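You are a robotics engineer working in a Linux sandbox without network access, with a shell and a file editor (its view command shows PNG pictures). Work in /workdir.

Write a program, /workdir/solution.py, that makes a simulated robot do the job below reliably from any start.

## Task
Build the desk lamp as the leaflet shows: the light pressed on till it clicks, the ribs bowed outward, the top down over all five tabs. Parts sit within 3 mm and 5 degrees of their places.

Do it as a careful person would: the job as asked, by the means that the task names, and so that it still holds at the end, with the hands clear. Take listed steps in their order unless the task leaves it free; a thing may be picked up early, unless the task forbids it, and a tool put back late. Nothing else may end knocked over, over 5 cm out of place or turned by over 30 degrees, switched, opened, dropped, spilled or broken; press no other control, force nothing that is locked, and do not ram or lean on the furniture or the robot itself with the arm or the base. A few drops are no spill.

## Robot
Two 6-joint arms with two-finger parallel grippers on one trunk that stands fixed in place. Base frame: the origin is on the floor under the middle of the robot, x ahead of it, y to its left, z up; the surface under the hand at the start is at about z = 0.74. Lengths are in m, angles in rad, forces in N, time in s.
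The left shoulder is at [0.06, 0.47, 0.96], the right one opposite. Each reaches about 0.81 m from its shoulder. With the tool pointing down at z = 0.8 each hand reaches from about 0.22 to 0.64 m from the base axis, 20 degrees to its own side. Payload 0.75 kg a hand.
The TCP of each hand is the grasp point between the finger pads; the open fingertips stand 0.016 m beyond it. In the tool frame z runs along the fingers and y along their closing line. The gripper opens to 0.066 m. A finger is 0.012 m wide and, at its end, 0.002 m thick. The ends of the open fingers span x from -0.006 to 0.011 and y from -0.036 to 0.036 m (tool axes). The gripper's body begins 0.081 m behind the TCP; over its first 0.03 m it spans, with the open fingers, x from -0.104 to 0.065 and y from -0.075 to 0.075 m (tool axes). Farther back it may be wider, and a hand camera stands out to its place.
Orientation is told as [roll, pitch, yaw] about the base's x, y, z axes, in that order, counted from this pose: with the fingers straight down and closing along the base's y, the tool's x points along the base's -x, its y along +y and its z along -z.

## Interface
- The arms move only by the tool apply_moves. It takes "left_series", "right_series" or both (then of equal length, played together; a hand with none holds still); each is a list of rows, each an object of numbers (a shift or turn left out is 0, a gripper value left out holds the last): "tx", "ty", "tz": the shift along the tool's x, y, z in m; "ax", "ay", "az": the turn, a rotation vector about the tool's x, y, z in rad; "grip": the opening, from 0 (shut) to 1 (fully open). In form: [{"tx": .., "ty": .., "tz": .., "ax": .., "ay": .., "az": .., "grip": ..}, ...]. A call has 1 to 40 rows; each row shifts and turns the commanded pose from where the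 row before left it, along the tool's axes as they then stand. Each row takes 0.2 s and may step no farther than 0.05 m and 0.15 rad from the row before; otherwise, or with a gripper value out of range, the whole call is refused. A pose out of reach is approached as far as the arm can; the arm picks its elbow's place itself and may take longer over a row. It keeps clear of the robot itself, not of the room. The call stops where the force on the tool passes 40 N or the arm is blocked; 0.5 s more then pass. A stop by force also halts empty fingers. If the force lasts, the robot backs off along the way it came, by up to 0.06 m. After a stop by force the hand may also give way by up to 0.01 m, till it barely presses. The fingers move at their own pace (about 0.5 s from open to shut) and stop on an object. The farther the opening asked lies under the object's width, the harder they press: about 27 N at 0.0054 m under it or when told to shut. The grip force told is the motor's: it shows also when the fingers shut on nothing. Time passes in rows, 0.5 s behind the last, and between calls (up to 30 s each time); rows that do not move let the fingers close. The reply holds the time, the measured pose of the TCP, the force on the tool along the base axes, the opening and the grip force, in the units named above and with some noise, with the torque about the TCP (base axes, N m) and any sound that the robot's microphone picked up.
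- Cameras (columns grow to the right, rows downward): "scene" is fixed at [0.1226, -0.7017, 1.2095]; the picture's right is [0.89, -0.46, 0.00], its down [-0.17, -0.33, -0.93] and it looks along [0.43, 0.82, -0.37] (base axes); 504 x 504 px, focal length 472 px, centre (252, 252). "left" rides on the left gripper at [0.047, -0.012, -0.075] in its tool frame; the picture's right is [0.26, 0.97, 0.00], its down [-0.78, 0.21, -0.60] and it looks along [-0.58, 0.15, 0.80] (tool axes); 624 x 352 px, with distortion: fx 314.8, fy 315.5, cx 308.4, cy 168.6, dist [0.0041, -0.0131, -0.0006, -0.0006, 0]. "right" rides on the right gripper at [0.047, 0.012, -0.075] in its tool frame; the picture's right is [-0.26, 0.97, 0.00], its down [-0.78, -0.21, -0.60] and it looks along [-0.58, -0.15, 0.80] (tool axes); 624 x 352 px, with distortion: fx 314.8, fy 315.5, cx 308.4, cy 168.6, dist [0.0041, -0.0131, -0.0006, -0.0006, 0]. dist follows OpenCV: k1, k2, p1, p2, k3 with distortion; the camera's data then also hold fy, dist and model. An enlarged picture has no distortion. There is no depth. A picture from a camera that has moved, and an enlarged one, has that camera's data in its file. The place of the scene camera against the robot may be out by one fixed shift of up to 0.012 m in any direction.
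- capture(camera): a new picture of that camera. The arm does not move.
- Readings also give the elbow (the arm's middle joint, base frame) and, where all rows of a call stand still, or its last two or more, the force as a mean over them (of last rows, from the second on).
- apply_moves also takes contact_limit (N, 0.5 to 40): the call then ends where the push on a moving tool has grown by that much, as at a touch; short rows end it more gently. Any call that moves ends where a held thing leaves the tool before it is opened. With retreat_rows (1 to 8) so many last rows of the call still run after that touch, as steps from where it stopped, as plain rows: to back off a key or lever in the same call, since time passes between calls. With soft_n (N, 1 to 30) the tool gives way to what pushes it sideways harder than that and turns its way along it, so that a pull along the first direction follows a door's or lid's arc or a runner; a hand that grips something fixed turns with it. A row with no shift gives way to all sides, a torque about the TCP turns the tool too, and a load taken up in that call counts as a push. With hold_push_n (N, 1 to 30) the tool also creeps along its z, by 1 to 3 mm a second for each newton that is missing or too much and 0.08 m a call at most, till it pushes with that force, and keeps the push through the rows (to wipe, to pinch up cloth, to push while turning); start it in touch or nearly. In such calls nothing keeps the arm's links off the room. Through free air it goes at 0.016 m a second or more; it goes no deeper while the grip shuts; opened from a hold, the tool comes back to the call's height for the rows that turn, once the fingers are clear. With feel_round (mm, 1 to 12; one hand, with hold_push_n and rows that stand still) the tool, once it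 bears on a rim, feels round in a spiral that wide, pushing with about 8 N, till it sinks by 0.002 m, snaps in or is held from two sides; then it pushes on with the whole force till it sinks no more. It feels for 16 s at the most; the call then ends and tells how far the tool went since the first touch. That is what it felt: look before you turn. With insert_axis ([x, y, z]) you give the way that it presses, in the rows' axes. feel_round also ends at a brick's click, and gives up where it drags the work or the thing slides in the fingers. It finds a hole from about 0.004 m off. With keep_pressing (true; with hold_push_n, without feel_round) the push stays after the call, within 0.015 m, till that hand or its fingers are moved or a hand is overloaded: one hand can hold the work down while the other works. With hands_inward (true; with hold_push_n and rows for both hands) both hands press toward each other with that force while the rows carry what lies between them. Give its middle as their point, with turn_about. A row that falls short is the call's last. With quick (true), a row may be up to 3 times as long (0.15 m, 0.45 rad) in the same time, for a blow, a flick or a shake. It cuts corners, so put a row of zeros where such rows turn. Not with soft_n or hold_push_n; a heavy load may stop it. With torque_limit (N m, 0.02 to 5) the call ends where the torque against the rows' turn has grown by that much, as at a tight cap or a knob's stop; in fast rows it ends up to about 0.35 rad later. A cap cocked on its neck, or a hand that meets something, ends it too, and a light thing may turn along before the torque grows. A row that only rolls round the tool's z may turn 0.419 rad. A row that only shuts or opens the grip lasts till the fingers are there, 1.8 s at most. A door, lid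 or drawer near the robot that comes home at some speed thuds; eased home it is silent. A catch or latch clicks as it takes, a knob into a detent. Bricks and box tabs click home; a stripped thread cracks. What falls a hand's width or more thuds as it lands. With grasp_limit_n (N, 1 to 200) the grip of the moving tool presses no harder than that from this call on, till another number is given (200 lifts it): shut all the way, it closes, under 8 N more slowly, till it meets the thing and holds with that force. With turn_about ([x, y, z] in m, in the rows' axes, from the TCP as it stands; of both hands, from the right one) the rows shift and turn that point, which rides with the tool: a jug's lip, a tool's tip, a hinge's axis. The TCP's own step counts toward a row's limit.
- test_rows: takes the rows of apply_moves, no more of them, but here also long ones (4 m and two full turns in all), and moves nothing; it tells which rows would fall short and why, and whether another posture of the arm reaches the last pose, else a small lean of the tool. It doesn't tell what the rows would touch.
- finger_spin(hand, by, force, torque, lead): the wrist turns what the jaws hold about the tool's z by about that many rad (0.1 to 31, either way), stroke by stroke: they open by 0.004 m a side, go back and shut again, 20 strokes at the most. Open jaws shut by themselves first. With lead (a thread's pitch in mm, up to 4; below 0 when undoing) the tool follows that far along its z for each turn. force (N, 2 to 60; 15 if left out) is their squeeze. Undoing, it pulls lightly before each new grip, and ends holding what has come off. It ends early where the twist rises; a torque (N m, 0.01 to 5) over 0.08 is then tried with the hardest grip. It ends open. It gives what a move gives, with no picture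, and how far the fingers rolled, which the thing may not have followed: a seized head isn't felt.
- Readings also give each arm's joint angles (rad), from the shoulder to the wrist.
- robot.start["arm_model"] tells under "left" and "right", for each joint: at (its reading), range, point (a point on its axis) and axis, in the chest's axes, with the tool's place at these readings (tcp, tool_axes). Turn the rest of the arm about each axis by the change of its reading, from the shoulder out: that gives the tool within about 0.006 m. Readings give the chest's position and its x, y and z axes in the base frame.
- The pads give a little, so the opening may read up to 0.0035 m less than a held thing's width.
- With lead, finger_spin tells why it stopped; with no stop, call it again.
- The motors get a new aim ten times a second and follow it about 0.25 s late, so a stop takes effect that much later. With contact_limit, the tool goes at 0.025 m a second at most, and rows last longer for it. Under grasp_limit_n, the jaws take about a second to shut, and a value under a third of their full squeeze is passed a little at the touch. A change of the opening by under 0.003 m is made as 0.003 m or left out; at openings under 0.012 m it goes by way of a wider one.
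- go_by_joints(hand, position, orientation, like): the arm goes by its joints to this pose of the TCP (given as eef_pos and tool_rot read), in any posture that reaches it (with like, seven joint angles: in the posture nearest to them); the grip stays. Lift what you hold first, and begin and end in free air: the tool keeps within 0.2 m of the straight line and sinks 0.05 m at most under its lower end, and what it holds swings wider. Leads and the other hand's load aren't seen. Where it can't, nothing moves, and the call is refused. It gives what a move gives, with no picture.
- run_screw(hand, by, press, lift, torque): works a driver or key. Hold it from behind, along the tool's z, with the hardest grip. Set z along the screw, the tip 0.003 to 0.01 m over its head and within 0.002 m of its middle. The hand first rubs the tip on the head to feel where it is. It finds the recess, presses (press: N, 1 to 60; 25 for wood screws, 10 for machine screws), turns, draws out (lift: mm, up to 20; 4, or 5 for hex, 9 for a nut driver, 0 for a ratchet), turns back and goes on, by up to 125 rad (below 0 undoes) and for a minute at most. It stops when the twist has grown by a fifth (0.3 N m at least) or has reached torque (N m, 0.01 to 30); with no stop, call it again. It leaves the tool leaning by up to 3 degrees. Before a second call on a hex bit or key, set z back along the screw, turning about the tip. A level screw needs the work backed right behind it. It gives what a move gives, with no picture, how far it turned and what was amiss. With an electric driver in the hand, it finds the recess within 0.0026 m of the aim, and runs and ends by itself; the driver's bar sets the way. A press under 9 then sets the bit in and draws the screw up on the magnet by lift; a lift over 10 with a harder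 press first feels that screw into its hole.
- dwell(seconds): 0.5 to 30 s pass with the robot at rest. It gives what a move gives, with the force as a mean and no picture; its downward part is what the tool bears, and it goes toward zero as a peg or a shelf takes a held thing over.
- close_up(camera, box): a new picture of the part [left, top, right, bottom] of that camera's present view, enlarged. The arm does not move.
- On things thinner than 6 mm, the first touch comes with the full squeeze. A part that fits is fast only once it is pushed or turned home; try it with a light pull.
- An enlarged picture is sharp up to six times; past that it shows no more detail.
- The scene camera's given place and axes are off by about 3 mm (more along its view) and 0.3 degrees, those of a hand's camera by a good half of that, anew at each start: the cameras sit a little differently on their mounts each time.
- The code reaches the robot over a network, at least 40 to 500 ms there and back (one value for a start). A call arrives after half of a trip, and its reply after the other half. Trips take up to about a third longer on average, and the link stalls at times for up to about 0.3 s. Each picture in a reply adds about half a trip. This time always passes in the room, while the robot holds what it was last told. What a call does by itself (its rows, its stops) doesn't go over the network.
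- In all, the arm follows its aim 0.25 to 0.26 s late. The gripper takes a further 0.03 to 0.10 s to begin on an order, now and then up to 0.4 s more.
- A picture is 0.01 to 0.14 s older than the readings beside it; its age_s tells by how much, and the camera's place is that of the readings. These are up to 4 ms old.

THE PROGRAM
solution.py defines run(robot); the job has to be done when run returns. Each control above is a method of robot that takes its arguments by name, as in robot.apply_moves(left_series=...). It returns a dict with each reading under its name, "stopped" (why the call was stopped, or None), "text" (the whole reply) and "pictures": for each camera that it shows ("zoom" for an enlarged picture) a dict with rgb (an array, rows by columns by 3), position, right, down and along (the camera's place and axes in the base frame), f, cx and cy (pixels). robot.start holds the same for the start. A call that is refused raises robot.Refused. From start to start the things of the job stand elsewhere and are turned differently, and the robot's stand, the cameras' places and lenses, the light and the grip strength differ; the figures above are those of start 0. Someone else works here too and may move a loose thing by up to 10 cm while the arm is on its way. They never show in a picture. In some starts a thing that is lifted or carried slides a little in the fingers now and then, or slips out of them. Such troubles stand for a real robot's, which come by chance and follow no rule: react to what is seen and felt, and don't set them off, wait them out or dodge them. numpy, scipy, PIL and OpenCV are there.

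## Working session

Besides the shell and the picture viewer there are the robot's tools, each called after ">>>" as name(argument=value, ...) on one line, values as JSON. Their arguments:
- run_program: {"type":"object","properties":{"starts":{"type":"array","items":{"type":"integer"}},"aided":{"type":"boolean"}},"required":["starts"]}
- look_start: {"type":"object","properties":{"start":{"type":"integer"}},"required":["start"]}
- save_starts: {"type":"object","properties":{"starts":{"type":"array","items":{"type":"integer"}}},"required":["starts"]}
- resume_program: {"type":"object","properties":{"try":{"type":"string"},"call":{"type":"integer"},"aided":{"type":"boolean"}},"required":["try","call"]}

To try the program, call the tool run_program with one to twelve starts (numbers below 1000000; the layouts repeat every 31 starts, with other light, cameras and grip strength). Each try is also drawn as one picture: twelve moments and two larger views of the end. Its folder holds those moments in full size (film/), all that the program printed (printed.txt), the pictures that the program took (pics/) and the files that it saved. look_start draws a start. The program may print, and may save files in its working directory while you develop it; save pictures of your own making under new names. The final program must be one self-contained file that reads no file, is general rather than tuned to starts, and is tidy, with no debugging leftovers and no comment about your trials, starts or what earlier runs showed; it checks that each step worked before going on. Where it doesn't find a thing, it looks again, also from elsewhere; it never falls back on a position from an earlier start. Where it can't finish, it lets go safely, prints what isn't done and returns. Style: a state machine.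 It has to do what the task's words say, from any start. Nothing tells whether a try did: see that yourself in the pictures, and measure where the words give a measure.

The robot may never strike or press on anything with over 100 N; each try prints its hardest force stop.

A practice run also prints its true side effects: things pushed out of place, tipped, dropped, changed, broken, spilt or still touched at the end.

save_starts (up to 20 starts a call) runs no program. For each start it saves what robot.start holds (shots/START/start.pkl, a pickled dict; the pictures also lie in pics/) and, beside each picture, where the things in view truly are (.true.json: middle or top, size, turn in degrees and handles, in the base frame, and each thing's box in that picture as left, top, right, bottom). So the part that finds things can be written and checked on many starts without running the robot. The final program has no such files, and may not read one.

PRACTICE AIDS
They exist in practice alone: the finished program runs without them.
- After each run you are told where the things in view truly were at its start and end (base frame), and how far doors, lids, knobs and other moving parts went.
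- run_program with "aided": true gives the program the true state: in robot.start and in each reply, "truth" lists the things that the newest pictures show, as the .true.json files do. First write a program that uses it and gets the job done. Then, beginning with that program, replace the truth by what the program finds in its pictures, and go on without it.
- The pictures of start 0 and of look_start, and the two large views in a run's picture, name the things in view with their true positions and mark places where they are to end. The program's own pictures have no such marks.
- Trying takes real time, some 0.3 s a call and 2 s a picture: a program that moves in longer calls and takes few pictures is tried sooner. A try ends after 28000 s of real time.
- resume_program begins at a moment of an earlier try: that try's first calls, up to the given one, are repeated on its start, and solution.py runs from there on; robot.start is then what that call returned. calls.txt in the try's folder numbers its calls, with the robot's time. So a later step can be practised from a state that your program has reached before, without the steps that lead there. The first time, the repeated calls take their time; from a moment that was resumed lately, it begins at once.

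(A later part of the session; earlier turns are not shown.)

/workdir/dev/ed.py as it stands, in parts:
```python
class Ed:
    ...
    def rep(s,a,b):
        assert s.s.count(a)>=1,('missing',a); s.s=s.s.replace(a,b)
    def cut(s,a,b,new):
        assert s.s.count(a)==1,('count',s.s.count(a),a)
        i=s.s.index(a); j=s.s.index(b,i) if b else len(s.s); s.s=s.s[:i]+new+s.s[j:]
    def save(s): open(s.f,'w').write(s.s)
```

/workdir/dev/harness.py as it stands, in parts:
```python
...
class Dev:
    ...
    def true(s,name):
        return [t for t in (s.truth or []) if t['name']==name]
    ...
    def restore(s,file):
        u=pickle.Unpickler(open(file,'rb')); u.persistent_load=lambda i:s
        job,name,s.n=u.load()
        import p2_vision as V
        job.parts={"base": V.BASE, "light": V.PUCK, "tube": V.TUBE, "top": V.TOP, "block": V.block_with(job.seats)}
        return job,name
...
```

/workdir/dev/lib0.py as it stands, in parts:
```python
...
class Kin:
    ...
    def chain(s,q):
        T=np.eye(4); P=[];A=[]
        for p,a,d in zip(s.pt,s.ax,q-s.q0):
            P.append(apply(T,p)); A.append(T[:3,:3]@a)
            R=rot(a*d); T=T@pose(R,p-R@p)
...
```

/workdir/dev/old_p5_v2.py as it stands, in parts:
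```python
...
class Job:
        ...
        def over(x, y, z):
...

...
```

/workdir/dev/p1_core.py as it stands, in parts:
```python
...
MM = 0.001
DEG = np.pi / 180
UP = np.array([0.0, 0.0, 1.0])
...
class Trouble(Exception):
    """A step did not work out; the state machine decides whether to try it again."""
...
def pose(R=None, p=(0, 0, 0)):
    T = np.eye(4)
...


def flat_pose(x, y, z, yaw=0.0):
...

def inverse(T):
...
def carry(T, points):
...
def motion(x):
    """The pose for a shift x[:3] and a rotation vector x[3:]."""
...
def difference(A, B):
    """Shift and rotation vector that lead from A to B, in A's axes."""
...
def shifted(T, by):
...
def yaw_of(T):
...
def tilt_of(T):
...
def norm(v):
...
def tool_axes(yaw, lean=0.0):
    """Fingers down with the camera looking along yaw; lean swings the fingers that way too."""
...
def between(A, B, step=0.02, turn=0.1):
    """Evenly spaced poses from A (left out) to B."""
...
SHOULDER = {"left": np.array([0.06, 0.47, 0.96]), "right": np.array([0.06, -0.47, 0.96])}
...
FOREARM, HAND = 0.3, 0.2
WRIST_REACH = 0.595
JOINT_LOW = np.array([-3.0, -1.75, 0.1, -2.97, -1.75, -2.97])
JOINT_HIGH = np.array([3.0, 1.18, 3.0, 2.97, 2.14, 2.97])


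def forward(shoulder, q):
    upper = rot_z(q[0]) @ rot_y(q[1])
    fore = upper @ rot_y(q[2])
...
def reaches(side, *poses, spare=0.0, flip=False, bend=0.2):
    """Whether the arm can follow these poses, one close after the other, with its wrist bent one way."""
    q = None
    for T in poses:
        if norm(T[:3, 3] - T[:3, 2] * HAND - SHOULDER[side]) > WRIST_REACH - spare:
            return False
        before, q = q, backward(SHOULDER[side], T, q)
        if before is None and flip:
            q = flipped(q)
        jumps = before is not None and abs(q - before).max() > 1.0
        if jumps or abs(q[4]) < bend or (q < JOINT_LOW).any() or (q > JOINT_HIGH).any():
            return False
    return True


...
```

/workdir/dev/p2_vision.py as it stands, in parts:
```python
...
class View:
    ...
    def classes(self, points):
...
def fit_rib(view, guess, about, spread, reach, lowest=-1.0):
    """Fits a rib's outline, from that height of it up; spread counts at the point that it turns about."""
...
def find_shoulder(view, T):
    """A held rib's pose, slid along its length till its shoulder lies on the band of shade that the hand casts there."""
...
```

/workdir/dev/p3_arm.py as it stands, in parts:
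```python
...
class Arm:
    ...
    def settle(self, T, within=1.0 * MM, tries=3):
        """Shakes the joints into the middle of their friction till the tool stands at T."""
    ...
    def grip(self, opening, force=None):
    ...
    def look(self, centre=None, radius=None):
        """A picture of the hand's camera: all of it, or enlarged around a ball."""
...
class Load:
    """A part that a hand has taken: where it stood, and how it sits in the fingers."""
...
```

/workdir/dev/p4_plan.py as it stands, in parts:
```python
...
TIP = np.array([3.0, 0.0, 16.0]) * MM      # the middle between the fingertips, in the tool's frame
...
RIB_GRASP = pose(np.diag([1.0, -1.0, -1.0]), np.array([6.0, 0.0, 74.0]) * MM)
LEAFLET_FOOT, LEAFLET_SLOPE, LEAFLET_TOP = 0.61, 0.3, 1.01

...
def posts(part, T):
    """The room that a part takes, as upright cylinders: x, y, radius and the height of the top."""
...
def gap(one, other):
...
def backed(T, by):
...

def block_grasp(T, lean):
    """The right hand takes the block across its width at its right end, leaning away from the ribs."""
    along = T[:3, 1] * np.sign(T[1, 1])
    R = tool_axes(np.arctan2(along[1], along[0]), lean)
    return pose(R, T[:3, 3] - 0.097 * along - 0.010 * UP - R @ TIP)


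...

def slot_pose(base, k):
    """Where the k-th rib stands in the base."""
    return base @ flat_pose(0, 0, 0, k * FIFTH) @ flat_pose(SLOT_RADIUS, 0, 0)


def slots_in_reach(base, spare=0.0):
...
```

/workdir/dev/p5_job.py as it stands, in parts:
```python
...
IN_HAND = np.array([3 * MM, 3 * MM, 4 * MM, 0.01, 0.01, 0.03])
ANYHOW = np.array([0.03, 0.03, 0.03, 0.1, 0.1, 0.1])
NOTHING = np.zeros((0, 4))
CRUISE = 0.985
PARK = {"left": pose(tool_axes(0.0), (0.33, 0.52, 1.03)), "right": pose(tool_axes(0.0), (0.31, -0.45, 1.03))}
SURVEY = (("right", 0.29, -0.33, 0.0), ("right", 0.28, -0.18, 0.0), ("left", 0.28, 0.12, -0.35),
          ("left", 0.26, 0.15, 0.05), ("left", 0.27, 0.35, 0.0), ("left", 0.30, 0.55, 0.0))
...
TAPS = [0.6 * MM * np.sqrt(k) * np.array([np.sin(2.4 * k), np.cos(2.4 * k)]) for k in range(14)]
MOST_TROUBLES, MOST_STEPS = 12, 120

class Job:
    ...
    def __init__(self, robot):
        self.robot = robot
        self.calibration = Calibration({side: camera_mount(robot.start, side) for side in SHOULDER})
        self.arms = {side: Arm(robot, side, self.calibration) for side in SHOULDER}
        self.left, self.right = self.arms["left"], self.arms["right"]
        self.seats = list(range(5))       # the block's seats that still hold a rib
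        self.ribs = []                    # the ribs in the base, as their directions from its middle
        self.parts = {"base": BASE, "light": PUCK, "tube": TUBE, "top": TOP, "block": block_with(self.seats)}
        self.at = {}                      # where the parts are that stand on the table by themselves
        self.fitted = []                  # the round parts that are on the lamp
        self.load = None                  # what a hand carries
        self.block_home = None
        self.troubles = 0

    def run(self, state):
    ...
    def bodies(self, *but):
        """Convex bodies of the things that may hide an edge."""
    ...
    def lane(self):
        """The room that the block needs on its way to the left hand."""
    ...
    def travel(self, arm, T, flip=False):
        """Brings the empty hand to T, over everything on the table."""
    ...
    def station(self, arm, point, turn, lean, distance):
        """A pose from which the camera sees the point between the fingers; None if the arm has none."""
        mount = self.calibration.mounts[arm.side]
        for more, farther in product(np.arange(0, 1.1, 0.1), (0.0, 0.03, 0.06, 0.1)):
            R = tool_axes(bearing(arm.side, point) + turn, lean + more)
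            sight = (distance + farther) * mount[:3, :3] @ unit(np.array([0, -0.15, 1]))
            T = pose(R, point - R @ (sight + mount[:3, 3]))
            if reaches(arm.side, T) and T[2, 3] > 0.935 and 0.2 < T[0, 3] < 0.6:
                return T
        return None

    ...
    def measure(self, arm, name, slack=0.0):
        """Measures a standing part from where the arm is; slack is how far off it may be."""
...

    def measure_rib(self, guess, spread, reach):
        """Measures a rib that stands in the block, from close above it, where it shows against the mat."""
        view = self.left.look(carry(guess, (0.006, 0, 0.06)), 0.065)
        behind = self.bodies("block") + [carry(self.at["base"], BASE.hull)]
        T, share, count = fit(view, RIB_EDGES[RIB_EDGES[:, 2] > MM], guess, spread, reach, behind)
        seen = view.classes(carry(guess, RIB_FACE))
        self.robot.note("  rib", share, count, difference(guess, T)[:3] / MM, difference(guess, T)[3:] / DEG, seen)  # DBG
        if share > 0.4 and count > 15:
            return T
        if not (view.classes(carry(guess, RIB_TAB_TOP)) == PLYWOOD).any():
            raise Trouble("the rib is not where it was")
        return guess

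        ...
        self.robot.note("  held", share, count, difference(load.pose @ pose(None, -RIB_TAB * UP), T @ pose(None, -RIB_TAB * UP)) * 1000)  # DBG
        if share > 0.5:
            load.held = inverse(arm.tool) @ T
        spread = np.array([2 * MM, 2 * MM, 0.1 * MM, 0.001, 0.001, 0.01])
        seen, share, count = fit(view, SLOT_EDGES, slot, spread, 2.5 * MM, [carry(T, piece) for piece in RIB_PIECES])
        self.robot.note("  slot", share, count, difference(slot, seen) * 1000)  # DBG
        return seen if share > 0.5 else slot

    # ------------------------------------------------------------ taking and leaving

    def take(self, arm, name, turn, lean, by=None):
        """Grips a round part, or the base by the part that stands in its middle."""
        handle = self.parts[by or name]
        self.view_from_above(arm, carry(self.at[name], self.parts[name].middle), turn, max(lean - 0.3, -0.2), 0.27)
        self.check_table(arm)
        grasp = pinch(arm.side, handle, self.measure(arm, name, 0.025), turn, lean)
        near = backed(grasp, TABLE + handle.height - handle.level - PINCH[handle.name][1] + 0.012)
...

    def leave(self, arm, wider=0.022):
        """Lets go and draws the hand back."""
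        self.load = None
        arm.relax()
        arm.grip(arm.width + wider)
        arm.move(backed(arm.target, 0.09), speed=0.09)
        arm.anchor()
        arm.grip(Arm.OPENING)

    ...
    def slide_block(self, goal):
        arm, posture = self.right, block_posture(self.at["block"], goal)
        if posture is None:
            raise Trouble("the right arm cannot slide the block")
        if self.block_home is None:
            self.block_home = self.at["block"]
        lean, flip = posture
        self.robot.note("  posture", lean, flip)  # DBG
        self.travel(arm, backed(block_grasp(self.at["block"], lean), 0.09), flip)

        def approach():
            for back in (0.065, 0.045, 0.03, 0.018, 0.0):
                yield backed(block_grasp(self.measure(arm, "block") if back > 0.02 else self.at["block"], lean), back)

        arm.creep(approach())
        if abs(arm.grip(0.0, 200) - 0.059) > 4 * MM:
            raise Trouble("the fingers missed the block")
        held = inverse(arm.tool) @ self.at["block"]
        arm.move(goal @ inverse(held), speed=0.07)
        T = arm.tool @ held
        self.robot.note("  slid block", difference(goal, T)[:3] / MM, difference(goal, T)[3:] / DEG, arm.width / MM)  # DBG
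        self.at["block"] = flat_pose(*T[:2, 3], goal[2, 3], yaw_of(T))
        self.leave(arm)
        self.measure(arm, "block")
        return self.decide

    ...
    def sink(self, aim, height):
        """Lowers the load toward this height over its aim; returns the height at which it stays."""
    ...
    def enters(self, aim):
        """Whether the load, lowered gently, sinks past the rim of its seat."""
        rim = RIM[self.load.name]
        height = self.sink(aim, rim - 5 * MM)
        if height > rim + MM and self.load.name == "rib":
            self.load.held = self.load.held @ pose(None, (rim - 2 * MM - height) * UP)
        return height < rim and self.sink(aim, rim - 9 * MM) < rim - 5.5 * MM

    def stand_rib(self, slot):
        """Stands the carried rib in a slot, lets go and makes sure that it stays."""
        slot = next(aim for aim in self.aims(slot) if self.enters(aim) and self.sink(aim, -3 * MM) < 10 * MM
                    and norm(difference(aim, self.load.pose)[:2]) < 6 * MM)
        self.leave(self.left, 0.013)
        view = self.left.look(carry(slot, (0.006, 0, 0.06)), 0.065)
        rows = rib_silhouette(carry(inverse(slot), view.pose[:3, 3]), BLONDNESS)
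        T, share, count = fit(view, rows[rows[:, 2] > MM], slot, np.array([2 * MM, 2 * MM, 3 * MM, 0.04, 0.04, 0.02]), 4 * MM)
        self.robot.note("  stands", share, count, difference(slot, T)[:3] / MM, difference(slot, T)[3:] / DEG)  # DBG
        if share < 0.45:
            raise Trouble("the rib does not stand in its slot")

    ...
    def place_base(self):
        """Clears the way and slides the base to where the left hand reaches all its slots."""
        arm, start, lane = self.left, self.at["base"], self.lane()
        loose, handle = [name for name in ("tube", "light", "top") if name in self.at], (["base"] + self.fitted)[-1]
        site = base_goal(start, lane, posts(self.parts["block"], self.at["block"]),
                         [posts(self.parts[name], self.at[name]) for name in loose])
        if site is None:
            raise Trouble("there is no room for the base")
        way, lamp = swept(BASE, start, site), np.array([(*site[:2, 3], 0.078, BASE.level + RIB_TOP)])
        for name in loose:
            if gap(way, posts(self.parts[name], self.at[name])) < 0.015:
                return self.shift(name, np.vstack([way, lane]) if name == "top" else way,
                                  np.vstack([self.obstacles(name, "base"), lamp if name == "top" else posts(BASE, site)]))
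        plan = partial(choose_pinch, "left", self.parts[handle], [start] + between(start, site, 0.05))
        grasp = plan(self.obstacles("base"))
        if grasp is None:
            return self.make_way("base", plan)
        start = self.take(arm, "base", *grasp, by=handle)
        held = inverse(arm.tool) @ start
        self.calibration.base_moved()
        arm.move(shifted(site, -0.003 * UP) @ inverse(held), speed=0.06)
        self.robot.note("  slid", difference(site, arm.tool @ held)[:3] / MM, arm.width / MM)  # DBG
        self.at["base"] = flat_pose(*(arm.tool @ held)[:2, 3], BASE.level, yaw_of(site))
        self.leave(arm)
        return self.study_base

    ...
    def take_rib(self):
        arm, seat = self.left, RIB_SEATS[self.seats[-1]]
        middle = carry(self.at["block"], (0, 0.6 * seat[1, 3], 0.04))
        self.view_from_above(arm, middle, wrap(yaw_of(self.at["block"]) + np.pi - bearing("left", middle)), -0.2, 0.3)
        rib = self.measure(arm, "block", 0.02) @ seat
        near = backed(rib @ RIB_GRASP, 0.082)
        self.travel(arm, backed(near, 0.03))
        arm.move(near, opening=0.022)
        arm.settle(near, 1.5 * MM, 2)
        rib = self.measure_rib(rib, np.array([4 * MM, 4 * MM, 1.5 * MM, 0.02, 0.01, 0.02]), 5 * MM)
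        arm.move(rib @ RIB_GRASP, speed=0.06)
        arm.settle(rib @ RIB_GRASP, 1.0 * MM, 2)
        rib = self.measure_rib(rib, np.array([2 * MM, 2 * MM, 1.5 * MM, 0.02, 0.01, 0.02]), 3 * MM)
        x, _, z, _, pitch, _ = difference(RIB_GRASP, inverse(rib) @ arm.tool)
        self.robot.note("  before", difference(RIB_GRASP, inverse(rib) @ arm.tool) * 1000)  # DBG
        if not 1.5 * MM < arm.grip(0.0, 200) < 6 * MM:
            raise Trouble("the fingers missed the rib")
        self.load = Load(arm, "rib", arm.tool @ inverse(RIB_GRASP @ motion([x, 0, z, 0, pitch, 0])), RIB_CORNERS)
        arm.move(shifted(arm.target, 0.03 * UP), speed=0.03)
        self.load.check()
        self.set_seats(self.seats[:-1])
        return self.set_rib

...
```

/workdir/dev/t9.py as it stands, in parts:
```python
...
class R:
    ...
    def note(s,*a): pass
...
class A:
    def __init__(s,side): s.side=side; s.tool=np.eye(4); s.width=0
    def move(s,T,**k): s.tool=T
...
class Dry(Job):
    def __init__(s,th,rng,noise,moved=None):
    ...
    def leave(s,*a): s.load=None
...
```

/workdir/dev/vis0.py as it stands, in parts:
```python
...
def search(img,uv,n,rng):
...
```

```bash
cd /workdir/dev && cat x_piv.py; cat ed.py; cat t9.py; cat cfg.py; python3 t22.py | head -50
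```

```text
from p5_job import *
def experiment(job):
    arm,load=job.left,job.load; seat=job.free_slot(); rim=RIB_TAB
    job.bring(seat @ flat_pose(0.008, 0, rim + 0.022))
    def pics():
        arm.move(seat @ flat_pose(0, -0.005, rim + 0.013) @ inverse(load.held), speed=0.05)
        arm.look(); arm.look(carry(seat, (-0.018, 0, 0)), 0.06); arm.look(carry(load.pose, (0.008, 0.002, -0.004)), 0.0)
        job.robot.note('pics',[ (t['centre'],t['tilt']) for t in job.robot.true('plywood rib') if t['centre'][2]>0.83])
        job.robot.log.append((job.robot.n,'pose',dict(tool=arm.tool,held=load.held,seat=seat),{},''))
    pics()
    for dx,depth in ((0,5),(0,7),(0,8),(0,9),(0,10),(0,12)):
        aim=seat@flat_pose(dx*MM,0.006,0)
        over = shifted(aim, (rim + 0.006) * UP) @ inverse(load.held)
        arm.move(over, speed=0.05); job.sink(aim,rim-depth*MM); arm.move(over, speed=0.05)
        pics()
class Ed:
    def __init__(s,f): s.f=f; s.s=open(f).read()
    def rep(s,a,b):
        assert s.s.count(a)>=1,('missing',a); s.s=s.s.replace(a,b)
    def cut(s,a,b,new):
        assert s.s.count(a)==1,('count',s.s.count(a),a)
        i=s.s.index(a); j=s.s.index(b,i) if b else len(s.s); s.s=s.s[:i]+new+s.s[j:]
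    def save(s): open(s.f,'w').write(s.s)
"""dry run of the planning on all layouts, with noise"""
import sys; sys.path.insert(0,'/workdir/dev')
from p5_job import *
import pickle,time
np.set_printoptions(suppress=True,linewidth=200,precision=2)
L=pickle.load(open('/workdir/dev/layouts.pkl','rb'))
N={'base':'lamp base','top':'lamp top','light':'puck light','tube':'shade tube','block':'slotted block'}
class R:
    cfg={}; Refused=KeyError
    def note(s,*a): pass
    def checkpoint(s,*a): pass
class A:
    def __init__(s,side): s.side=side; s.tool=np.eye(4); s.width=0
    def move(s,T,**k): s.tool=T
class C:
    def looks(s,*a,**k): return 5
    def base_moved(s): pass
class Dry(Job):
    def __init__(s,th,rng,noise,moved=None):
        s.robot=R(); s.arms={k:A(k) for k in SHOULDER}; s.left,s.right=s.arms.values(); s.calibration=C()
        s.seats=list(range(5)); s.ribs=[]; s.parts={"base": BASE, "light": PUCK, "tube": TUBE, "top": TOP, "block": block_with(s.seats)}
        s.fitted=[]; s.load=None; s.block_home=None; s.troubles=0; s.out=[]; s.rng=rng; s.noise=noise
        s.at={n:flat_pose(*(th[N[n]]['centre'][:2]+rng.normal(0,noise,2)),p.level,np.radians(th[N[n]]['yaw']-90)) for n,p in s.parts.items()}
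        if moved:
            for _ in range(100):
                a=rng.uniform(0,7); T=shifted(s.at[moved],rng.uniform(0.05,0.1)*np.array([np.cos(a),np.sin(a),0]))
                if gap(posts(s.parts[moved],T),s.obstacles(moved))>0.01 and 0.25<T[0,3]-s.parts[moved].radius and T[0,3]+s.parts[moved].radius<0.70: s.at[moved]=T; break
            s.out.append(f'{moved}@{s.at[moved][:2,3]}')
    def jig(s,T): return T@flat_pose(*s.rng.normal(0,s.noise,2),0,s.rng.normal(0,s.noise*8))
    def take(s,arm,name,turn,lean,by=None): s.out.append(f'{name}:{arm.side[0]}({turn},{lean})'); arm.tool=s.at[name]; return s.at[name]
    def leave(s,*a): s.load=None
    def put_down(s,place): s.at[s.load.name]=s.jig(place); s.out[-1]+='>'; s.load=None
    def study_base(s): s.at['base']=s.jig(s.at['base']); return s.decide
    def press_light(s): s.fitted.append(s.load.name); s.out.pop(); return s.decide
    set_round=press_light
    def look_at_block(s): return s.at['block']
    def slide_block(s,goal):
        if block_posture(s.at['block'],goal) is None: raise Trouble('posture')
        s.block_home=s.at['block'] if s.block_home is None else s.block_home
        s.at['block']=s.jig(goal); s.out.append('K'); return s.decide
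    def take_rib(s): s.set_seats(s.seats[:-1]); s.ribs.append(yaw_of(s.free_slot())); return s.decide
    def finish(s):
        if s.block_away(): s.out.append('BLOCK AWAY')
        return None
if __name__=='__main__':
    noise=float(sys.argv[1]); moved=sys.argv[2] if len(sys.argv)>2 and sys.argv[2]!='-' else None; seed=int(sys.argv[3]) if len(sys.argv)>3 else 0
    for k,th in L.items():
        if 'slotted block' not in th: continue
        t0=time.time(); j=None
        try:
            j=Dry(th,np.random.default_rng(k+100*seed),noise,moved); st=j.decide; n=0
            while st is not None and n<60: st=st(); n+=1
            if n>=60: j.out=j.out[:8]+['LOOP']
        except Trouble as e:
            if j is None: print(k,'FAIL',e); continue
            j.out.append(f'FAIL {e}')
        print(k,*j.out,'%.1f'%(time.time()-t0))
#!/usr/bin/env python3
"""cfg.py key=value ... ; resume=run:state picks the last checkpoint of that state"""
import sys,json,glob
c={'resume':{}}
for a in sys.argv[1:]:
    k,v=a.split('=',1)
    if k=='resume':
        for item in v.split(','):
            run,state,*i=item.split(':'); f=sorted(glob.glob(f'/workdir/runs/{run}/ck_*_{state}.pkl'))[int(i[0]) if i else -1]
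            c['resume'][run.split('start')[1].split('_')[0]]=f; print(run,'call',int(f.split('ck_')[1][:4]))
    else:
        try: c[k]=json.loads(v)
        except: c[k]=v
json.dump(c,open('/workdir/dev/cfg.json','w'))
042_start7 287 true 0 0.1 [-0.32  0.    0.03] 0.94 | 0.1 [-0.32  0.    0.03] 0.94 | 0.1 [-0.32  0.    0.03] 0.94 [np.float32(0.46), np.float32(0.46), np.float32(0.46), np.float32(0.46)] 0.5
042_start7 294 true 1 -0.6 [ 0.58 -0.12 -0.13] 0.92 | -0.6 [ 0.58 -0.12 -0.13] 0.92 | -0.6 [ 0.58 -0.12 -0.13] 0.92 [np.float32(0.45), np.float32(0.46), np.float32(0.46), np.float32(0.46)] 0.3
042_start7 301 true 2 -2.2 [ 2.9  -0.14  0.02] 0.93 | -2.2 [ 2.9  -0.14  0.02] 0.93 | -2.2 [ 2.9  -0.14  0.02] 0.93 [np.float32(0.38), np.float32(0.43), np.float32(0.42), np.float32(0.42)] 0.3
042_start7 308 true 3 -3.2 [ 4.26 -0.13  0.26] 0.88 | -3.2 [ 4.26 -0.13  0.26] 0.88 | -3.2 [ 4.26 -0.13  0.26] 0.88 [np.float32(0.32), np.float32(0.38), np.float32(0.37), np.float32(0.37)] 0.4
042_start7 315 true 6 -5.8 [ 8.33 -0.17  0.61] 0.94 | -5.8 [ 8.33 -0.17  0.61] 0.94 | -5.8 [ 8.33 -0.17  0.61] 0.94 [np.float32(0.25), np.float32(0.39), np.float32(0.39), np.float32(0.39)] 0.4
042_start7 322 true 11 -11.1 [15.56 -0.16  1.71] 0.96 | -11.1 [15.6  -0.17  1.62] 0.99 | -11.1 [15.57 -0.17  1.61] 0.99 [np.float32(0.04), np.float32(0.44), np.float32(0.43), np.float32(0.43)] 0.3
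042_start7 329 true 19 -18.6 [25.52 -0.15  4.56] 0.97 | -18.6 [25.52 -0.15  4.56] 0.97 | -18.6 [25.48 -0.15  4.55] 0.95 [np.float32(0.03), np.float32(0.23), np.float32(0.23), np.float32(0.23)] 0.4
043_start18 261 true 1 0.6 [-0.4  -0.02 -0.14] 0.84 | 0.6 [-0.4  -0.02 -0.14] 0.84 | 0.6 [-0.4  -0.02 -0.14] 0.84 [np.float32(0.37), np.float32(0.37), np.float32(0.37), np.float32(0.37)] 0.4
043_start18 268 true 1 0.8 [-0.67  0.06  0.08] 0.93 | 0.8 [-0.67  0.06  0.08] 0.93 | 0.8 [-0.67  0.06  0.08] 0.93 [np.float32(0.38), np.float32(0.38), np.float32(0.38), np.float32(0.38)] 0.5
043_start18 275 true 2 1.7 [-2.2   0.08  0.28] 0.88 | 1.7 [-2.2   0.08  0.28] 0.88 | 1.7 [-2.2   0.08  0.28] 0.88 [np.float32(0.36), np.float32(0.36), np.float32(0.36), np.float32(0.36)] 0.4
043_start18 282 true 3 2.7 [-3.63  0.16  0.69] 0.89 | 2.7 [-3.63  0.16  0.69] 0.89 | 2.7 [-3.63  0.16  0.69] 0.89 [np.float32(0.38), np.float32(0.41), np.float32(0.41), np.float32(0.41)] 0.4
043_start18 289 true 5 3.9 [-4.93  0.12  0.89] 0.90 | 3.9 [-4.93  0.12  0.89] 0.90 | 3.9 [-4.93  0.12  0.89] 0.90 [np.float32(0.31), np.float32(0.37), np.float32(0.37), np.float32(0.37)] 0.3
043_start18 296 true 6 5.3 [-7.27  0.31  1.53] 0.90 | 5.3 [-7.27  0.31  1.53] 0.90 | 5.3 [-7.27  0.31  1.53] 0.90 [np.float32(0.26), np.float32(0.4), np.float32(0.39), np.float32(0.4)] 0.4
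043_start18 303 true 8 7.4 [-10.61   0.33   2.24] 0.89 | 7.4 [-10.61   0.33   2.24] 0.89 | 7.4 [-10.61   0.33   2.24] 0.89 [np.float32(0.14), np.float32(0.38), np.float32(0.36), np.float32(0.37)] 0.4
044_start1 397 true 0 0.1 [-0.14  0.    0.04] 0.97 | 0.1 [-0.14  0.    0.04] 0.97 | 0.1 [-0.14  0.    0.04] 0.97 [np.float32(0.33), np.float32(0.33), np.float32(0.32), np.float32(0.32)] 0.4
044_start1 404 true 1 0.6 [-0.33 -0.1   0.09] 0.93 | 0.6 [-0.33 -0.1   0.09] 0.93 | 0.6 [-0.33 -0.1   0.09] 0.93 [np.float32(0.29), np.float32(0.29), np.float32(0.29), np.float32(0.29)] 0.4
044_start1 411 true 1 0.5 [-0.36 -0.08  0.18] 0.90 | 0.5 [-0.36 -0.08  0.18] 0.90 | 0.5 [-0.36 -0.08  0.18] 0.90 [np.float32(0.31), np.float32(0.3), np.float32(0.3), np.float32(0.3)] 0.4
044_start1 418 true 2 1.7 [-1.83 -0.11  0.48] 0.90 | 1.7 [-1.83 -0.11  0.48] 0.90 | 1.7 [-1.83 -0.11  0.48] 0.90 [np.float32(0.28), np.float32(0.27), np.float32(0.27), np.float32(0.27)] 0.4
044_start1 425 true 3 2.1 [-2.5  -0.11  0.59] 0.91 | 2.1 [-2.5  -0.11  0.59] 0.91 | 2.1 [-2.5  -0.11  0.59] 0.91 [np.float32(0.27), np.float32(0.26), np.float32(0.26), np.float32(0.26)] 0.4
044_start1 432 true 4 3.9 [-4.83 -0.05  1.1 ] 0.86 | 3.9 [-4.83 -0.05  1.1 ] 0.86 | 3.9 [-4.83 -0.05  1.1 ] 0.86 [np.float32(0.25), np.float32(0.23), np.float32(0.24), np.float32(0.24)] 0.4
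044_start1 439 true 6 5.9 [-8.19  0.32  2.28] 0.90 | 5.9 [-8.19  0.32  2.28] 0.90 | 5.9 [-8.19  0.32  2.28] 0.90 [np.float32(0.14), np.float32(0.19), np.float32(0.2), np.float32(0.19)] 0.3
045_start28 230 true 1 0.2 [-0.23  0.01  0.05] 0.96 | 0.2 [-0.23  0.01  0.05] 0.96 | 0.2 [-0.23  0.01  0.05] 0.96 [np.float32(0.13), np.float32(0.13), np.float32(0.13), np.float32(0.13)] 0.3
045_start28 237 true 1 0.1 [-0.19  0.13  0.23] 0.96 | 0.1 [-0.19  0.13  0.23] 0.96 | 0.1 [-0.19  0.13  0.23] 0.96 [np.float32(0.12), np.float32(0.12), np.float32(0.12), np.float32(0.12)] 0.3
045_start28 244 true 1 0.2 [-0.3   0.17  0.14] 0.98 | 0.2 [-0.3   0.17  0.14] 0.98 | 0.2 [-0.3   0.17  0.14] 0.98 [np.float32(0.15), np.float32(0.15), np.float32(0.15), np.float32(0.15)] 0.3
045_start28 251 true 1 0.2 [-0.29  0.17  0.24] 0.95 | 0.2 [-0.29  0.17  0.24] 0.95 | 0.2 [-0.29  0.17  0.24] 0.95 [np.float32(0.14), np.float32(0.14), np.float32(0.14), np.float32(0.14)] 0.3
045_start28 258 true 1 0.2 [-0.32  0.14  0.44] 0.96 | 0.2 [-0.32  0.14  0.44] 0.96 | 0.2 [-0.32  0.14  0.44] 0.96 [np.float32(0.1), np.float32(0.1), np.float32(0.1), np.float32(0.1)] 0.5
045_start28 265 true 1 -0.1 [0.12 0.21 1.09] 0.91 | -0.1 [0.12 0.21 1.09] 0.91 | -0.1 [0.12 0.21 1.09] 0.91 [np.float32(0.14), np.float32(0.14), np.float32(0.14), np.float32(0.14)] 0.4
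045_start28 272 true 1 -0.3 [0.09 0.14 1.19] 0.88 | -0.3 [0.09 0.14 1.19] 0.88 | -0.3 [0.09 0.14 1.19] 0.88 [np.float32(0.12), np.float32(0.12), np.float32(0.12), np.float32(0.12)] 0.4
```

```bash
cd /workdir/runs && python3 - <<'E'
import glob,re,collections
import numpy as np
D=collections.defaultdict(list)
for f in sorted(glob.glob('04[01]_start*/notes.txt')):
    st=None;k=0
    for l in open(f):
        if ' == ' in l: st=l.split()[2]
        m=re.search(r'sink (\S+) \[(\S+) (\S+) (\S+)\]',l)
        if m: D[(st,float(m[1]))].append(float(m[4]))
for k in sorted(D): print(k,len(D[k]),np.sort(D[k]))
E
grep -h "stands" 04[01]_start*/notes.txt | awk '{print $3}' | sort | tr '\n' ' '
```

```text
('press_light', 3.0) 19 [5.1 5.7 5.9 6.1 6.1 6.2 6.2 6.3 6.4 6.5 6.5 6.5 6.6 6.6 6.6 6.7 6.7 7.
 7.1]
('recover', -3.0) 1 [0.5]
('recover', 6.5) 1 [7.3]
('recover', 10.5) 1 [9.6]
('set_rib', -3.0) 90 [-3.7  -3.4  -3.3  -3.1  -3.1  -3.1  -3.   -2.9  -2.9  -2.9  -2.8  -2.7
 -2.7  -2.7  -2.5  -2.4  -2.3  -2.3  -2.1  -2.1  -2.1  -2.1  -2.1  -2.1
 -2.1  -2.   -2.   -2.   -2.   -1.9  -1.9  -1.9  -1.8  -1.8  -1.8  -1.8
 -1.8  -1.8  -1.7  -1.7  -1.7  -1.7  -1.6  -1.6  -1.6  -1.6  -1.6  -1.6
 -1.6  -1.49 -1.46 -1.46 -1.45 -1.45 -1.44 -1.43 -1.36 -1.35 -1.34 -1.33
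 -1.32 -1.31 -1.27 -1.26 -1.22 -1.19 -1.18 -1.15 -1.12 -1.06 -1.03 -0.99
 -0.96 -0.87 -0.86 -0.8  -0.74 -0.61 -0.43 -0.34 -0.2   0.6   0.66  0.94
  1.2   1.2   3.4   3.4   5.5   7.8 ]
('set_rib', 6.5) 126 [ 4.3  4.3  4.6  4.7  4.7  4.7  4.7  4.7  4.9  4.9  5.   5.   5.   5.
  5.   5.   5.1  5.1  5.1  5.1  5.2  5.2  5.3  5.3  5.3  5.3  5.3  5.4
  5.4  5.5  5.5  5.5  5.5  5.5  5.6  5.6  5.7  5.7  5.7  5.7  5.7  5.7
  5.8  5.8  5.8  5.8  5.8  5.8  5.9  5.9  6.   6.   6.   6.1  6.1  6.2
  6.2  6.3  6.3  6.3  6.4  6.4  6.4  6.4  6.4  6.4  6.4  6.5  6.5  6.5
  6.6  6.6  6.6  6.6  6.8  6.8  6.9  6.9  6.9  7.   7.2  7.7  7.7  7.8
  7.8  8.3  8.4  9.3  9.9  9.9 10.1 10.8 10.8 11.  11.1 11.4 11.5 11.5
 11.5 11.5 11.5 11.5 11.5 11.6 11.6 11.6 11.7 11.8 11.8 11.9 12.2 12.2
 12.3 12.3 12.3 12.5 12.7 12.7 12.9 12.9 13.  13.3 13.5 13.5 14.1 14.9]
('set_rib', 10.5) 132 [ 8.   8.1  8.2  8.3  8.3  8.5  8.6  8.9  9.1  9.2  9.2  9.2  9.3  9.3
  9.4  9.5  9.5  9.5  9.5  9.5  9.7  9.7  9.8  9.8  9.8  9.9  9.9  9.9
  9.9  9.9 10.  10.  10.  10.1 10.1 10.1 10.1 10.1 10.1 10.1 10.2 10.2
 10.2 10.3 10.3 10.4 10.5 10.5 10.6 10.7 10.7 10.7 10.7 10.7 10.8 10.8
 10.9 10.9 11.  11.  11.  11.1 11.1 11.2 11.2 11.3 11.4 11.4 11.6 11.7
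 11.7 11.7 11.7 11.7 11.7 11.7 11.8 11.8 11.8 11.8 11.8 11.8 11.8 11.9
 11.9 11.9 11.9 12.  12.  12.1 12.1 12.1 12.1 12.1 12.1 12.2 12.2 12.3
 12.3 12.4 12.4 12.4 12.5 12.5 12.5 12.5 12.5 12.6 12.6 12.9 13.  13.
 13.  13.1 13.2 13.2 13.2 13.4 13.4 13.7 13.7 13.8 14.1 14.2 15.  15.4
 15.7 15.9 16.  16.4 19.5 24.6]
('set_round', -3.5) 34 [-0.76 -0.74 -0.64 -0.63 -0.6  -0.55 -0.55 -0.53 -0.52 -0.42 -0.34 -0.29
 -0.28 -0.2  -0.1  -0.07  0.37  0.58  0.6   0.6   0.61  0.64  0.64  0.7
  0.75  0.79  0.8   0.86  1.    1.02  1.18  1.2   1.28  1.4 ]
('set_round', 3.0) 15 [1.02 1.3  1.8  2.   2.3  2.4  2.5  2.8  2.8  2.9  2.9  2.9  3.1  3.3
 3.7 ]
('set_round', 7.0) 15 [5.1 5.4 5.8 6.1 6.3 6.5 6.6 6.9 7.  7.  7.1 7.2 7.2 7.3 7.8]
('set_round', 11.0) 19 [ 8.8  9.3  9.3  9.4  9.4  9.5  9.7  9.7  9.7  9.7  9.8 10.1 10.3 10.4
 10.7 10.8 10.8 11.3 11.8]
('set_round', 15.0) 19 [13.4 13.5 13.5 13.8 13.9 14.  14.  14.  14.1 14.2 14.5 14.5 14.6 14.6
 14.8 14.9 15.  15.4 16.6]
0.000 0.452 0.673 0.720 0.735 0.744 0.761 0.768 0.770 0.775 0.779 0.791 0.804 0.806 0.809 0.814 0.815 0.817 0.818 0.825 0.827 0.829 0.842 0.844 0.847 0.848 0.857 0.859 0.869 0.871 0.872 0.874 0.875 0.878 0.880 0.881 0.884 0.884 0.887 0.888 0.891 0.891 0.894 0.896 0.897 0.900 0.900 0.901 0.905 0.908 0.910 0.911 0.915 0.916 0.916 0.918 0.918 0.920 0.922 0.923 0.925 0.925 0.927 0.930 0.933 0.934 0.937 0.938 0.939 0.939 0.940 0.942 0.943 0.945 0.946 0.947 0.947 0.948 0.950 0.953 0.953 0.955 0.957 0.959 0.960 0.967 0.967 0.972 0.974 
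```

```bash
cd /workdir/dev && python3 - <<'E'
from ed import Ed
e=Ed('p1_core.py')
e.rep('''JOINT_HIGH = np.array([3.0, 1.18, 3.0, 2.97, 2.14, 2.97])
''','''JOINT_HIGH = np.array([3.0, 1.18, 3.0, 2.97, 2.14, 2.97])
HAND_CORNERS = np.array([(x, side * y, z) for x, y, z in ((65, 30, -80), (30, 76, -95), (-36, 76, -95), (-118, 22, -118))
                         for side in (-1, 1)]) * MM
BODY_FRONT, BODY_TOP = 0.185, 0.87      # the robot's own frame, behind the table
''')
e.rep('''        if norm(T[:3, 3] - T[:3, 2] * HAND - SHOULDER[side]) > WRIST_REACH - spare:
            return False
''','''        x, _, z = carry(T, HAND_CORNERS).T
        if norm(T[:3, 3] - T[:3, 2] * HAND - SHOULDER[side]) > WRIST_REACH - spare or ((x < BODY_FRONT) & (z < BODY_TOP)).any():
            return False
''')
e.save()

e=Ed('p4_plan.py')
e.cut('def block_grasp(T, lean):','def slot_pose','''def block_grasp(T, lean, height=0.0):
    """The right hand takes the block across its width at its right end, leaning away from the ribs.
    With a height, the pose on the way down to that grasp."""
    along = T[:3, 1] * np.sign(T[1, 1])
    R = tool_axes(np.arctan2(along[1], along[0]), lean)
    return pose(R, T[:3, 3] - (0.097 + 0.4 * height) * along + (height - 0.010) * UP - R @ TIP)


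def block_posture(A, B, bends=(0.35, 0.2, 0.13)):
    """The right hand's lean, and whether its wrist is flipped, to slide the block from A to B with the
    wrist well bent; None if the arm cannot do it."""
    for bend, lean, flip in product(bends, (0.8, 0.93, 0.67), (False, True)):
        stops = [block_grasp(A, lean, OVER_BLOCK), block_grasp(A, lean), block_grasp(B, lean), block_grasp(B, lean, OVER_BLOCK)]
        if reaches("right", stops[0], *(T for pair in zip(stops, stops[1:]) for T in between(*pair)), flip=flip, bend=bend):
            return lean, flip
    return None


''')
e.rep('''LEAFLET_FOOT, LEAFLET_SLOPE''','''PADS = np.array([3.0, 0.0, 8.0]) * MM      # where the fingers bear on a rib
OVER_BLOCK = 0.07
LEAFLET_FOOT, LEAFLET_SLOPE''')
e.save()

e=Ed('p5_job.py')
e.rep('''ANYHOW = np.array([0.03, 0.03, 0.03, 0.1, 0.1, 0.1])
''','''ANYHOW = np.array([0.03, 0.03, 0.03, 0.1, 0.1, 0.1])
RIB_STANDING = np.array([3 * MM, 3 * MM, 0.05 * MM, 0.01, 0.0005, 0.01])
RIB_SWINGING = np.array([0.05 * MM, 0.02 * MM, 0.05 * MM, 0.0003, 0.15, 0.0003])
RIB_HANGING = np.array([0.05 * MM, 1 * MM, 0.05 * MM, 0.01, 0.15, 0.01])
''')
e.rep('''        self.block_home = None
        self.troubles = 0
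''','''        self.site = None                  # where the base was last slid to
        self.block_home = None
        self.troubles = 0
''')
e.rep('''        for more, farther in product(np.arange(0, 1.1, 0.1), (0.0, 0.03, 0.06, 0.1)):
''','''        for more, farther in chain(*(product(np.arange(0, 1.1, 0.1), steps) for steps in ((0.0, 0.03, 0.06, 0.1), (0.15, 0.2)))):
''')
e.cut('''    def measure_rib(self, guess, spread, reach):''','''    # ------------------------------------------------------------ taking and leaving''','''    def measure_rib(self, guess):
        """Measures a rib that stands in the block, from close above it, where it shows against the mat."""
        view = self.left.look(carry(guess, (0.006, 0, 0.06)), 0.065)
        spread = np.array([4 * MM, 4 * MM, 1.5 * MM, 0.02, 0.01, 0.02])
        behind = self.bodies("block") + [carry(self.at["base"], BASE.hull)]
        T, share, count = fit(view, RIB_EDGES[RIB_EDGES[:, 2] > MM], guess, spread, 5 * MM, behind)
        self.robot.note("  rib", share, count, difference(guess, T)[:3] / MM, difference(guess, T)[3:] / DEG)  # DBG
        if share > 0.4 and count > 15:
            return T
        if not (view.classes(carry(guess, RIB_TAB_TOP)) == PLYWOOD).any():
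            raise Trouble("the rib is not where it was")
        return guess

    def measure_held_rib(self, view, coarse, fine, lowest):
        """Measures how the rib sits in the fingers, where it may slide and swing: first in the whole
        view, then in an enlarged picture of its foot, which is returned."""
        load, arm = self.load, self.left
        T, pads = load.pose, carry(arm.tool, PADS)
        for reach in (8, 5, 3, 2):
            T, share, count = fit_rib(view, find_shoulder(view, T), pads, coarse, reach * MM, lowest)
        self.robot.note("  held coarse", view.shade, share, count, difference(load.pose, T) * 1000)  # DBG
        view = arm.look(carry(T, (0.008, 0.002, max(lowest, -0.004))), 0.0)
        T, share, count = fit_rib(view, T, pads, fine, 1.2 * MM, lowest)
        self.robot.note("  held", share, count, difference(load.pose @ pose(None, -RIB_TAB * UP), T @ pose(None, -RIB_TAB * UP)) * 1000, "tilt", tilt_of(T) / DEG, [t["tilt"] for t in self.robot.true("plywood rib") if norm(t["centre"] - carry(T, (0, 0, 0.056))) < 0.02])  # DBG
        if share > 0.5:
            load.held = inverse(arm.tool) @ T
        return view

    def sight_seat(self, seat):
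        """Measures the load, which may have slid in the fingers, and its seat, which it hangs just over."""
        load, arm, base = self.load, self.left, self.at["base"]
        view = arm.look() if load.name == "rib" else arm.look(carry(load.pose, self.parts[load.name].middle), 0.08)
        if load.name != "top" and seat is not load.origin:
            spread = np.array([5 * MM, 5 * MM, 2 * MM, 0.01, 0.01, 0.03])
            seen, share, count = fit(view, BASE.edges, base, spread, 3 * MM, self.bodies() + [carry(load.pose, load.hull)])
            self.robot.note("  base here", share, count, difference(base, seen) * 1000)  # DBG
            if share < 0.4:
                raise Trouble("the base is not where it was")
            if share > 0.6 and count > 30:
                seat = seen @ inverse(base) @ seat
        if load.name == "rib":
            view = self.measure_held_rib(view, RIB_SWINGING, RIB_HANGING, -RIB_TAB - MM)
            spread = np.array([2 * MM, 2 * MM, 0.1 * MM, 0.001, 0.001, 0.01])
            seen, share, count = fit(view, SLOT_EDGES, seat, spread, 2.5 * MM, [carry(load.pose, piece) for piece in RIB_PIECES])
            self.robot.note("  slot", share, count, difference(seat, seen) * 1000)  # DBG
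            return seen if share > 0.5 else seat
        T, share, count = fit(view, self.parts[load.name].edges, load.pose, IN_HAND, 6 * MM)
        self.robot.note("  held", share, count, difference(load.pose, T) * 1000)  # DBG
        if share > 0.4:
            load.held = inverse(arm.tool) @ T
        return seat

''')
e.rep('''    def leave(self, arm, wider=0.022):
        """Lets go and draws the hand back."""
''','''    def leave(self, arm, wider=0.022, to=None):
        """Lets go and draws the hand back: along its fingers, unless a pose is given."""
''')
e.rep('''        arm.move(backed(arm.target, 0.09), speed=0.09)
''','''        arm.move(backed(arm.target, 0.09) if to is None else to, speed=0.09)
''')
e.rep('''        self.travel(arm, backed(block_grasp(self.at["block"], lean), 0.09), flip)

        def approach():
            for back in (0.065, 0.045, 0.03, 0.018, 0.0):
                yield backed(block_grasp(self.measure(arm, "block") if back > 0.02 else self.at["block"], lean), back)
''','''        self.travel(arm, block_grasp(self.at["block"], lean, OVER_BLOCK), flip)

        def approach():
            for height in (0.048, 0.033, 0.022, 0.013, 0.0):
                yield block_grasp(self.measure(arm, "block") if height > 0.02 else self.at["block"], lean, height)
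''')
e.rep('''        self.leave(arm)
        self.measure(arm, "block")
''','''        self.leave(arm, to=block_grasp(self.at["block"], lean, OVER_BLOCK))
        self.measure(arm, "block")
''')
e.rep('''        height = self.sink(aim, rim - 5 * MM)
        if height > rim + MM and self.load.name == "rib":
            self.load.held = self.load.held @ pose(None, (rim - 2 * MM - height) * UP)
        return height < rim and self.sink(aim, rim - 9 * MM) < rim - 5.5 * MM
''','''        height = self.sink(aim, rim - 5 * MM)
        if height > rim + 3 * MM:      # it hangs lower in the fingers than it seemed to
            self.load.held = self.load.held @ pose(None, (rim - MM - height) * UP)
        return height < rim - 1.5 * MM and self.sink(aim, rim - 9 * MM) < rim - 5.5 * MM
''')
e.rep('''self.sink(aim, -3 * MM) < 10 * MM''','''self.sink(aim, -3 * MM) < 3.5 * MM''')
e.rep('''        if share < 0.45:
            raise Trouble("the rib does not stand in its slot")''','''        if share < 0.55:
            raise Trouble("the rib does not stand in its slot")''')
e.rep('''            well_placed = slots_in_reach(base) if self.fitted else \\
                slots_in_reach(base, 0.015) and gap(posts(BASE, base), self.lane()) > 0.015
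            if not well_placed:
''','''            chosen = self.fitted or self.site is not None and norm(base[:3, 3] - self.site[:3, 3]) < 0.02
            if not (slots_in_reach(base) if chosen else slots_in_reach(base, 0.015) and gap(posts(BASE, base), self.lane()) > 0.015):
''')
e.rep('''        arm.move(shifted(site, -0.003 * UP) @ inverse(held), speed=0.06)
''','''        self.site = site
        arm.move(shifted(site, 0.003 * UP) @ inverse(held), speed=0.06)
        self.robot.note("  slid", difference(site, arm.tool @ held)[:3] / MM, arm.width / MM)  # DBG
        arm.move(shifted(arm.target, (site - arm.tool @ held)[:3, 3] * (1, 1, 0)), speed=0.03)
''')
e.cut('''        rib = self.measure_rib(rib, np.array([4 * MM''','''        arm.move(shifted(arm.target, 0.03 * UP), speed=0.03)''','''        rib = self.measure_rib(rib)
        arm.move(rib @ RIB_GRASP, speed=0.06)
        arm.settle(rib @ RIB_GRASP, 1.0 * MM, 2)
        if not 1.5 * MM < arm.grip(0.0, 200) < 6 * MM:
            raise Trouble("the fingers missed the rib")
        x, _, z, _, pitch, _ = difference(RIB_GRASP, inverse(flat_pose(*rib[:3, 3], yaw_of(rib))) @ arm.tool)
        self.robot.note("  before", difference(RIB_GRASP, inverse(rib) @ arm.tool) * 1000)  # DBG
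        self.load = Load(arm, "rib", arm.tool @ inverse(RIB_GRASP @ motion([x, 0, z, 0, pitch, 0])), RIB_CORNERS)
        self.measure_held_rib(arm.look(), RIB_STANDING, RIB_STANDING, MM)
''')
e.save()
e=Ed('harness.py')
e.rep('''        job,name,s.n=u.load()
''','''        job,name,s.n=u.load()
        if not hasattr(job,'site'): job.site=None
''')
e.save()
e=Ed('t9.py')
e.rep("s.block_home=None; s.troubles=0","s.block_home=None; s.site=None; s.troubles=0")
e.rep("def __init__(s,side): s.side=side; s.tool=np.eye(4); s.width=0\n    def move(s,T,**k): s.tool=T","def __init__(s,side): s.side=side; s.tool=s.target=np.eye(4); s.width=0\n    def move(s,T,**k): s.tool=s.target=T")
e.save()
E
time python3 t9.py 0.003
```

```text
0 base:l(0,0.0) light:l(0,0.3)> tube:l(0,0.5)> K top:l(-0.9,0.3)> K 0.7
1 top:l(0,0.0)> base:l(0,0.3) K light:r(0,0.5)> K K 4.0
2 base:l(0,0.0) tube:l(0,0.3)> K K 0.5
3 light:l(-0.45,0.0)> base:l(0,0.0) tube:l(0,0.5)> K top:l(-0.3,0.3)> K 1.0
4 light:l(1.7,0.0)> base:l(-0.3,0.3) K K 1.3
5 base:l(0,0.3) K K 0.6
6 base:l(-0.6,0.5) K K 0.8
7 light:l(0,0.3)> top:l(-0.3,0.0)> base:l(0,0.3) K K 1.3
8 tube:l(0,0.0)> light:l(0.45,0.3)> base:l(0,0.3) K K 1.4
9 tube:l(0,0.0)> base:l(-0.3,0.5) K K 0.8
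10 top:l(0,0.0)> base:l(-0.3,0.5) tube:l(0,0.3)> K K 1.2
11 base:l(-0.3,0.0) K K 0.4
12 light:l(1.7,0.0)> base:l(0,0.0) tube:l(0,0.3)> K top:l(-0.45,0.3)> K 0.8
13 light:l(0,0.3)> base:l(0,0.3) tube:l(0,0.3)> K K 1.0
14 tube:l(-0.3,0.0)> base:l(0,0.0) light:l(-0.3,0.3)> K K 1.0
15 tube:l(0,0.0)> base:l(0,0.0) light:l(0,0.5)> K K 0.9
16 base:l(0,0.0) light:l(-0.45,0.3)> K K 1.7
19 base:l(0,0.3) light:l(0,0.5)> tube:l(0,0.3)> K K 1.4
20 top:l(0,0.0)> base:l(-0.3,0.5) K K 0.9
21 tube:l(0,0.0)> base:l(0,0.3) top:l(0,0.0)> K K 1.0
22 light:l(0,0.0)> base:l(0,0.0) tube:l(0,0.65)> K top:l(0.6,0.3)> K 1.2
23 light:l(0,0.0)> base:l(0,0.3) K K 0.7
24 top:l(0,0.0)> base:l(0,0.0) light:l(0,0.3)> tube:l(0.3,0.8)> K K 1.2
25 base:l(0,0.0) light:l(-0.45,0.65)> K K 0.7
26 base:l(0,0.3) light:l(0,0.5)> tube:l(0,0.65)> K K 0.9
27 base:l(0,0.0) light:l(-0.3,0.3)> tube:l(0,0.3)> K K 0.8
29 base:l(0,0.0) light:l(0.3,0.5)> light:l(0.45,0.3)> K K 1.2
30 K K 0.4
real	0m31.112s
user	0m30.761s
sys	0m0.184s
```

```bash
cd /workdir/dev && python3 - <<'E'
from ed import Ed
e=Ed('p5_job.py')
e.rep('''        if height > rim + 3 * MM:      # it hangs''','''        if height > rim + 3 * MM and self.load.name == "rib":      # it hangs''')
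e.rep("MOST_TROUBLES, MOST_STEPS = 12, 120","MOST_TROUBLES, MOST_STEPS = 8, 80")
e.save()
E
cat /workdir/solution.py; for m in base top tube light; do python3 t9.py 0.003 $m 1 | grep -E "FAIL|LOOP|AWAY" & done; wait
```

```text
import sys; sys.path.insert(0,'/workdir/dev')
import harness, p5_job
def run(robot): harness.main(robot,p5_job.Job)
21 base@[ 0.54 -0.07] tube:l(0,0.0)> FAIL the hands cannot get at the base 5.3
23 base@[0.54 0.16] light:l(0,0.0)> base:l(0,0.0) K BLOCK AWAY 1.5
23 top@[0.52 0.43] light:l(0,0.0)> base:l(0,0.3) K BLOCK AWAY 1.6
```

>>> run_program(starts=[7,12], aided=true)

```text
start 7: the program ran to its end; ended at 694 s after 417 calls; force stops 0; side effects: none; picture: runs/047_start7/film.png
truly, at the start (base frame, m): lamp base middle [0.483, 0.012, 0.756], turned -84.0 degrees; shade tube middle [0.329, 0.025, 0.795], turned 179.0 degrees; plywood rib middle [0.512, -0.118, 0.816], turned -167.0 degrees; plywood rib middle [0.523, -0.162, 0.816], turned -167.0 degrees; plywood rib middle [0.533, -0.207, 0.816], turned -167.0 degrees; plywood rib middle [0.544, -0.252, 0.816], turned -167.0 degrees; plywood rib middle [0.554, -0.297, 0.816], turned -167.0 degrees; lamp top middle [0.405, 0.184, 0.753], turned -2.0 degrees; puck light middle [0.557, 0.141, 0.753], turned -127.0 degrees; slotted block middle [0.54, -0.206, 0.75], turned -77.0 degrees
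truly, at the end (base frame, m): lamp base middle [0.379, 0.298, 0.756], turned -103.0 degrees; shade tube middle [0.379, 0.299, 0.82], turned -151.0 degrees; plywood rib middle [0.415, 0.257, 0.82], turned -49.0 degrees; plywood rib middle [0.351, 0.252, 0.82], turned -121.0 degrees; plywood rib middle [0.326, 0.311, 0.82], turned 167.0 degrees; plywood rib middle [0.43, 0.319, 0.82], turned 23.0 degrees; lamp top middle [0.38, 0.299, 0.892], turned 41.0 degrees; slotted block middle [0.536, -0.2, 0.75], turned -76.0 degrees
The lamp is built.

start 12: the program ran to its end; ended at 769 s after 453 calls; force stops 0; side effects: none; picture: runs/047_start12/film.png
truly, at the start (base frame, m): lamp base middle [0.325, 0.133, 0.756], turned -176.0 degrees; shade tube middle [0.561, 0.191, 0.795], turned -163.0 degrees; plywood rib middle [0.501, 0.036, 0.816], turned 164.0 degrees; plywood rib middle [0.488, -0.009, 0.816], turned 164.0 degrees; plywood rib middle [0.475, -0.053, 0.816], turned 164.0 degrees; plywood rib middle [0.462, -0.097, 0.816], turned 164.0 degrees; plywood rib middle [0.449, -0.141, 0.816], turned 164.0 degrees; lamp top middle [0.673, 0.46, 0.753], turned -41.0 degrees; puck light middle [0.398, 0.263, 0.753], turned -61.0 degrees; slotted block middle [0.482, -0.055, 0.75], turned -106.0 degrees
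truly, at the end (base frame, m): lamp base middle [0.438, 0.289, 0.756], turned -177.0 degrees; shade tube middle [0.438, 0.289, 0.82], turned -126.0 degrees; plywood rib middle [0.472, 0.246, 0.82], turned -51.0 degrees; plywood rib middle [0.408, 0.243, 0.82], turned -123.0 degrees; plywood rib middle [0.385, 0.303, 0.82], turned 165.0 degrees; plywood rib middle [0.489, 0.308, 0.82], turned 21.0 degrees; lamp top middle [0.439, 0.289, 0.892], turned -105.0 degrees
take_part: the light is not where it was
The lamp is built.
```

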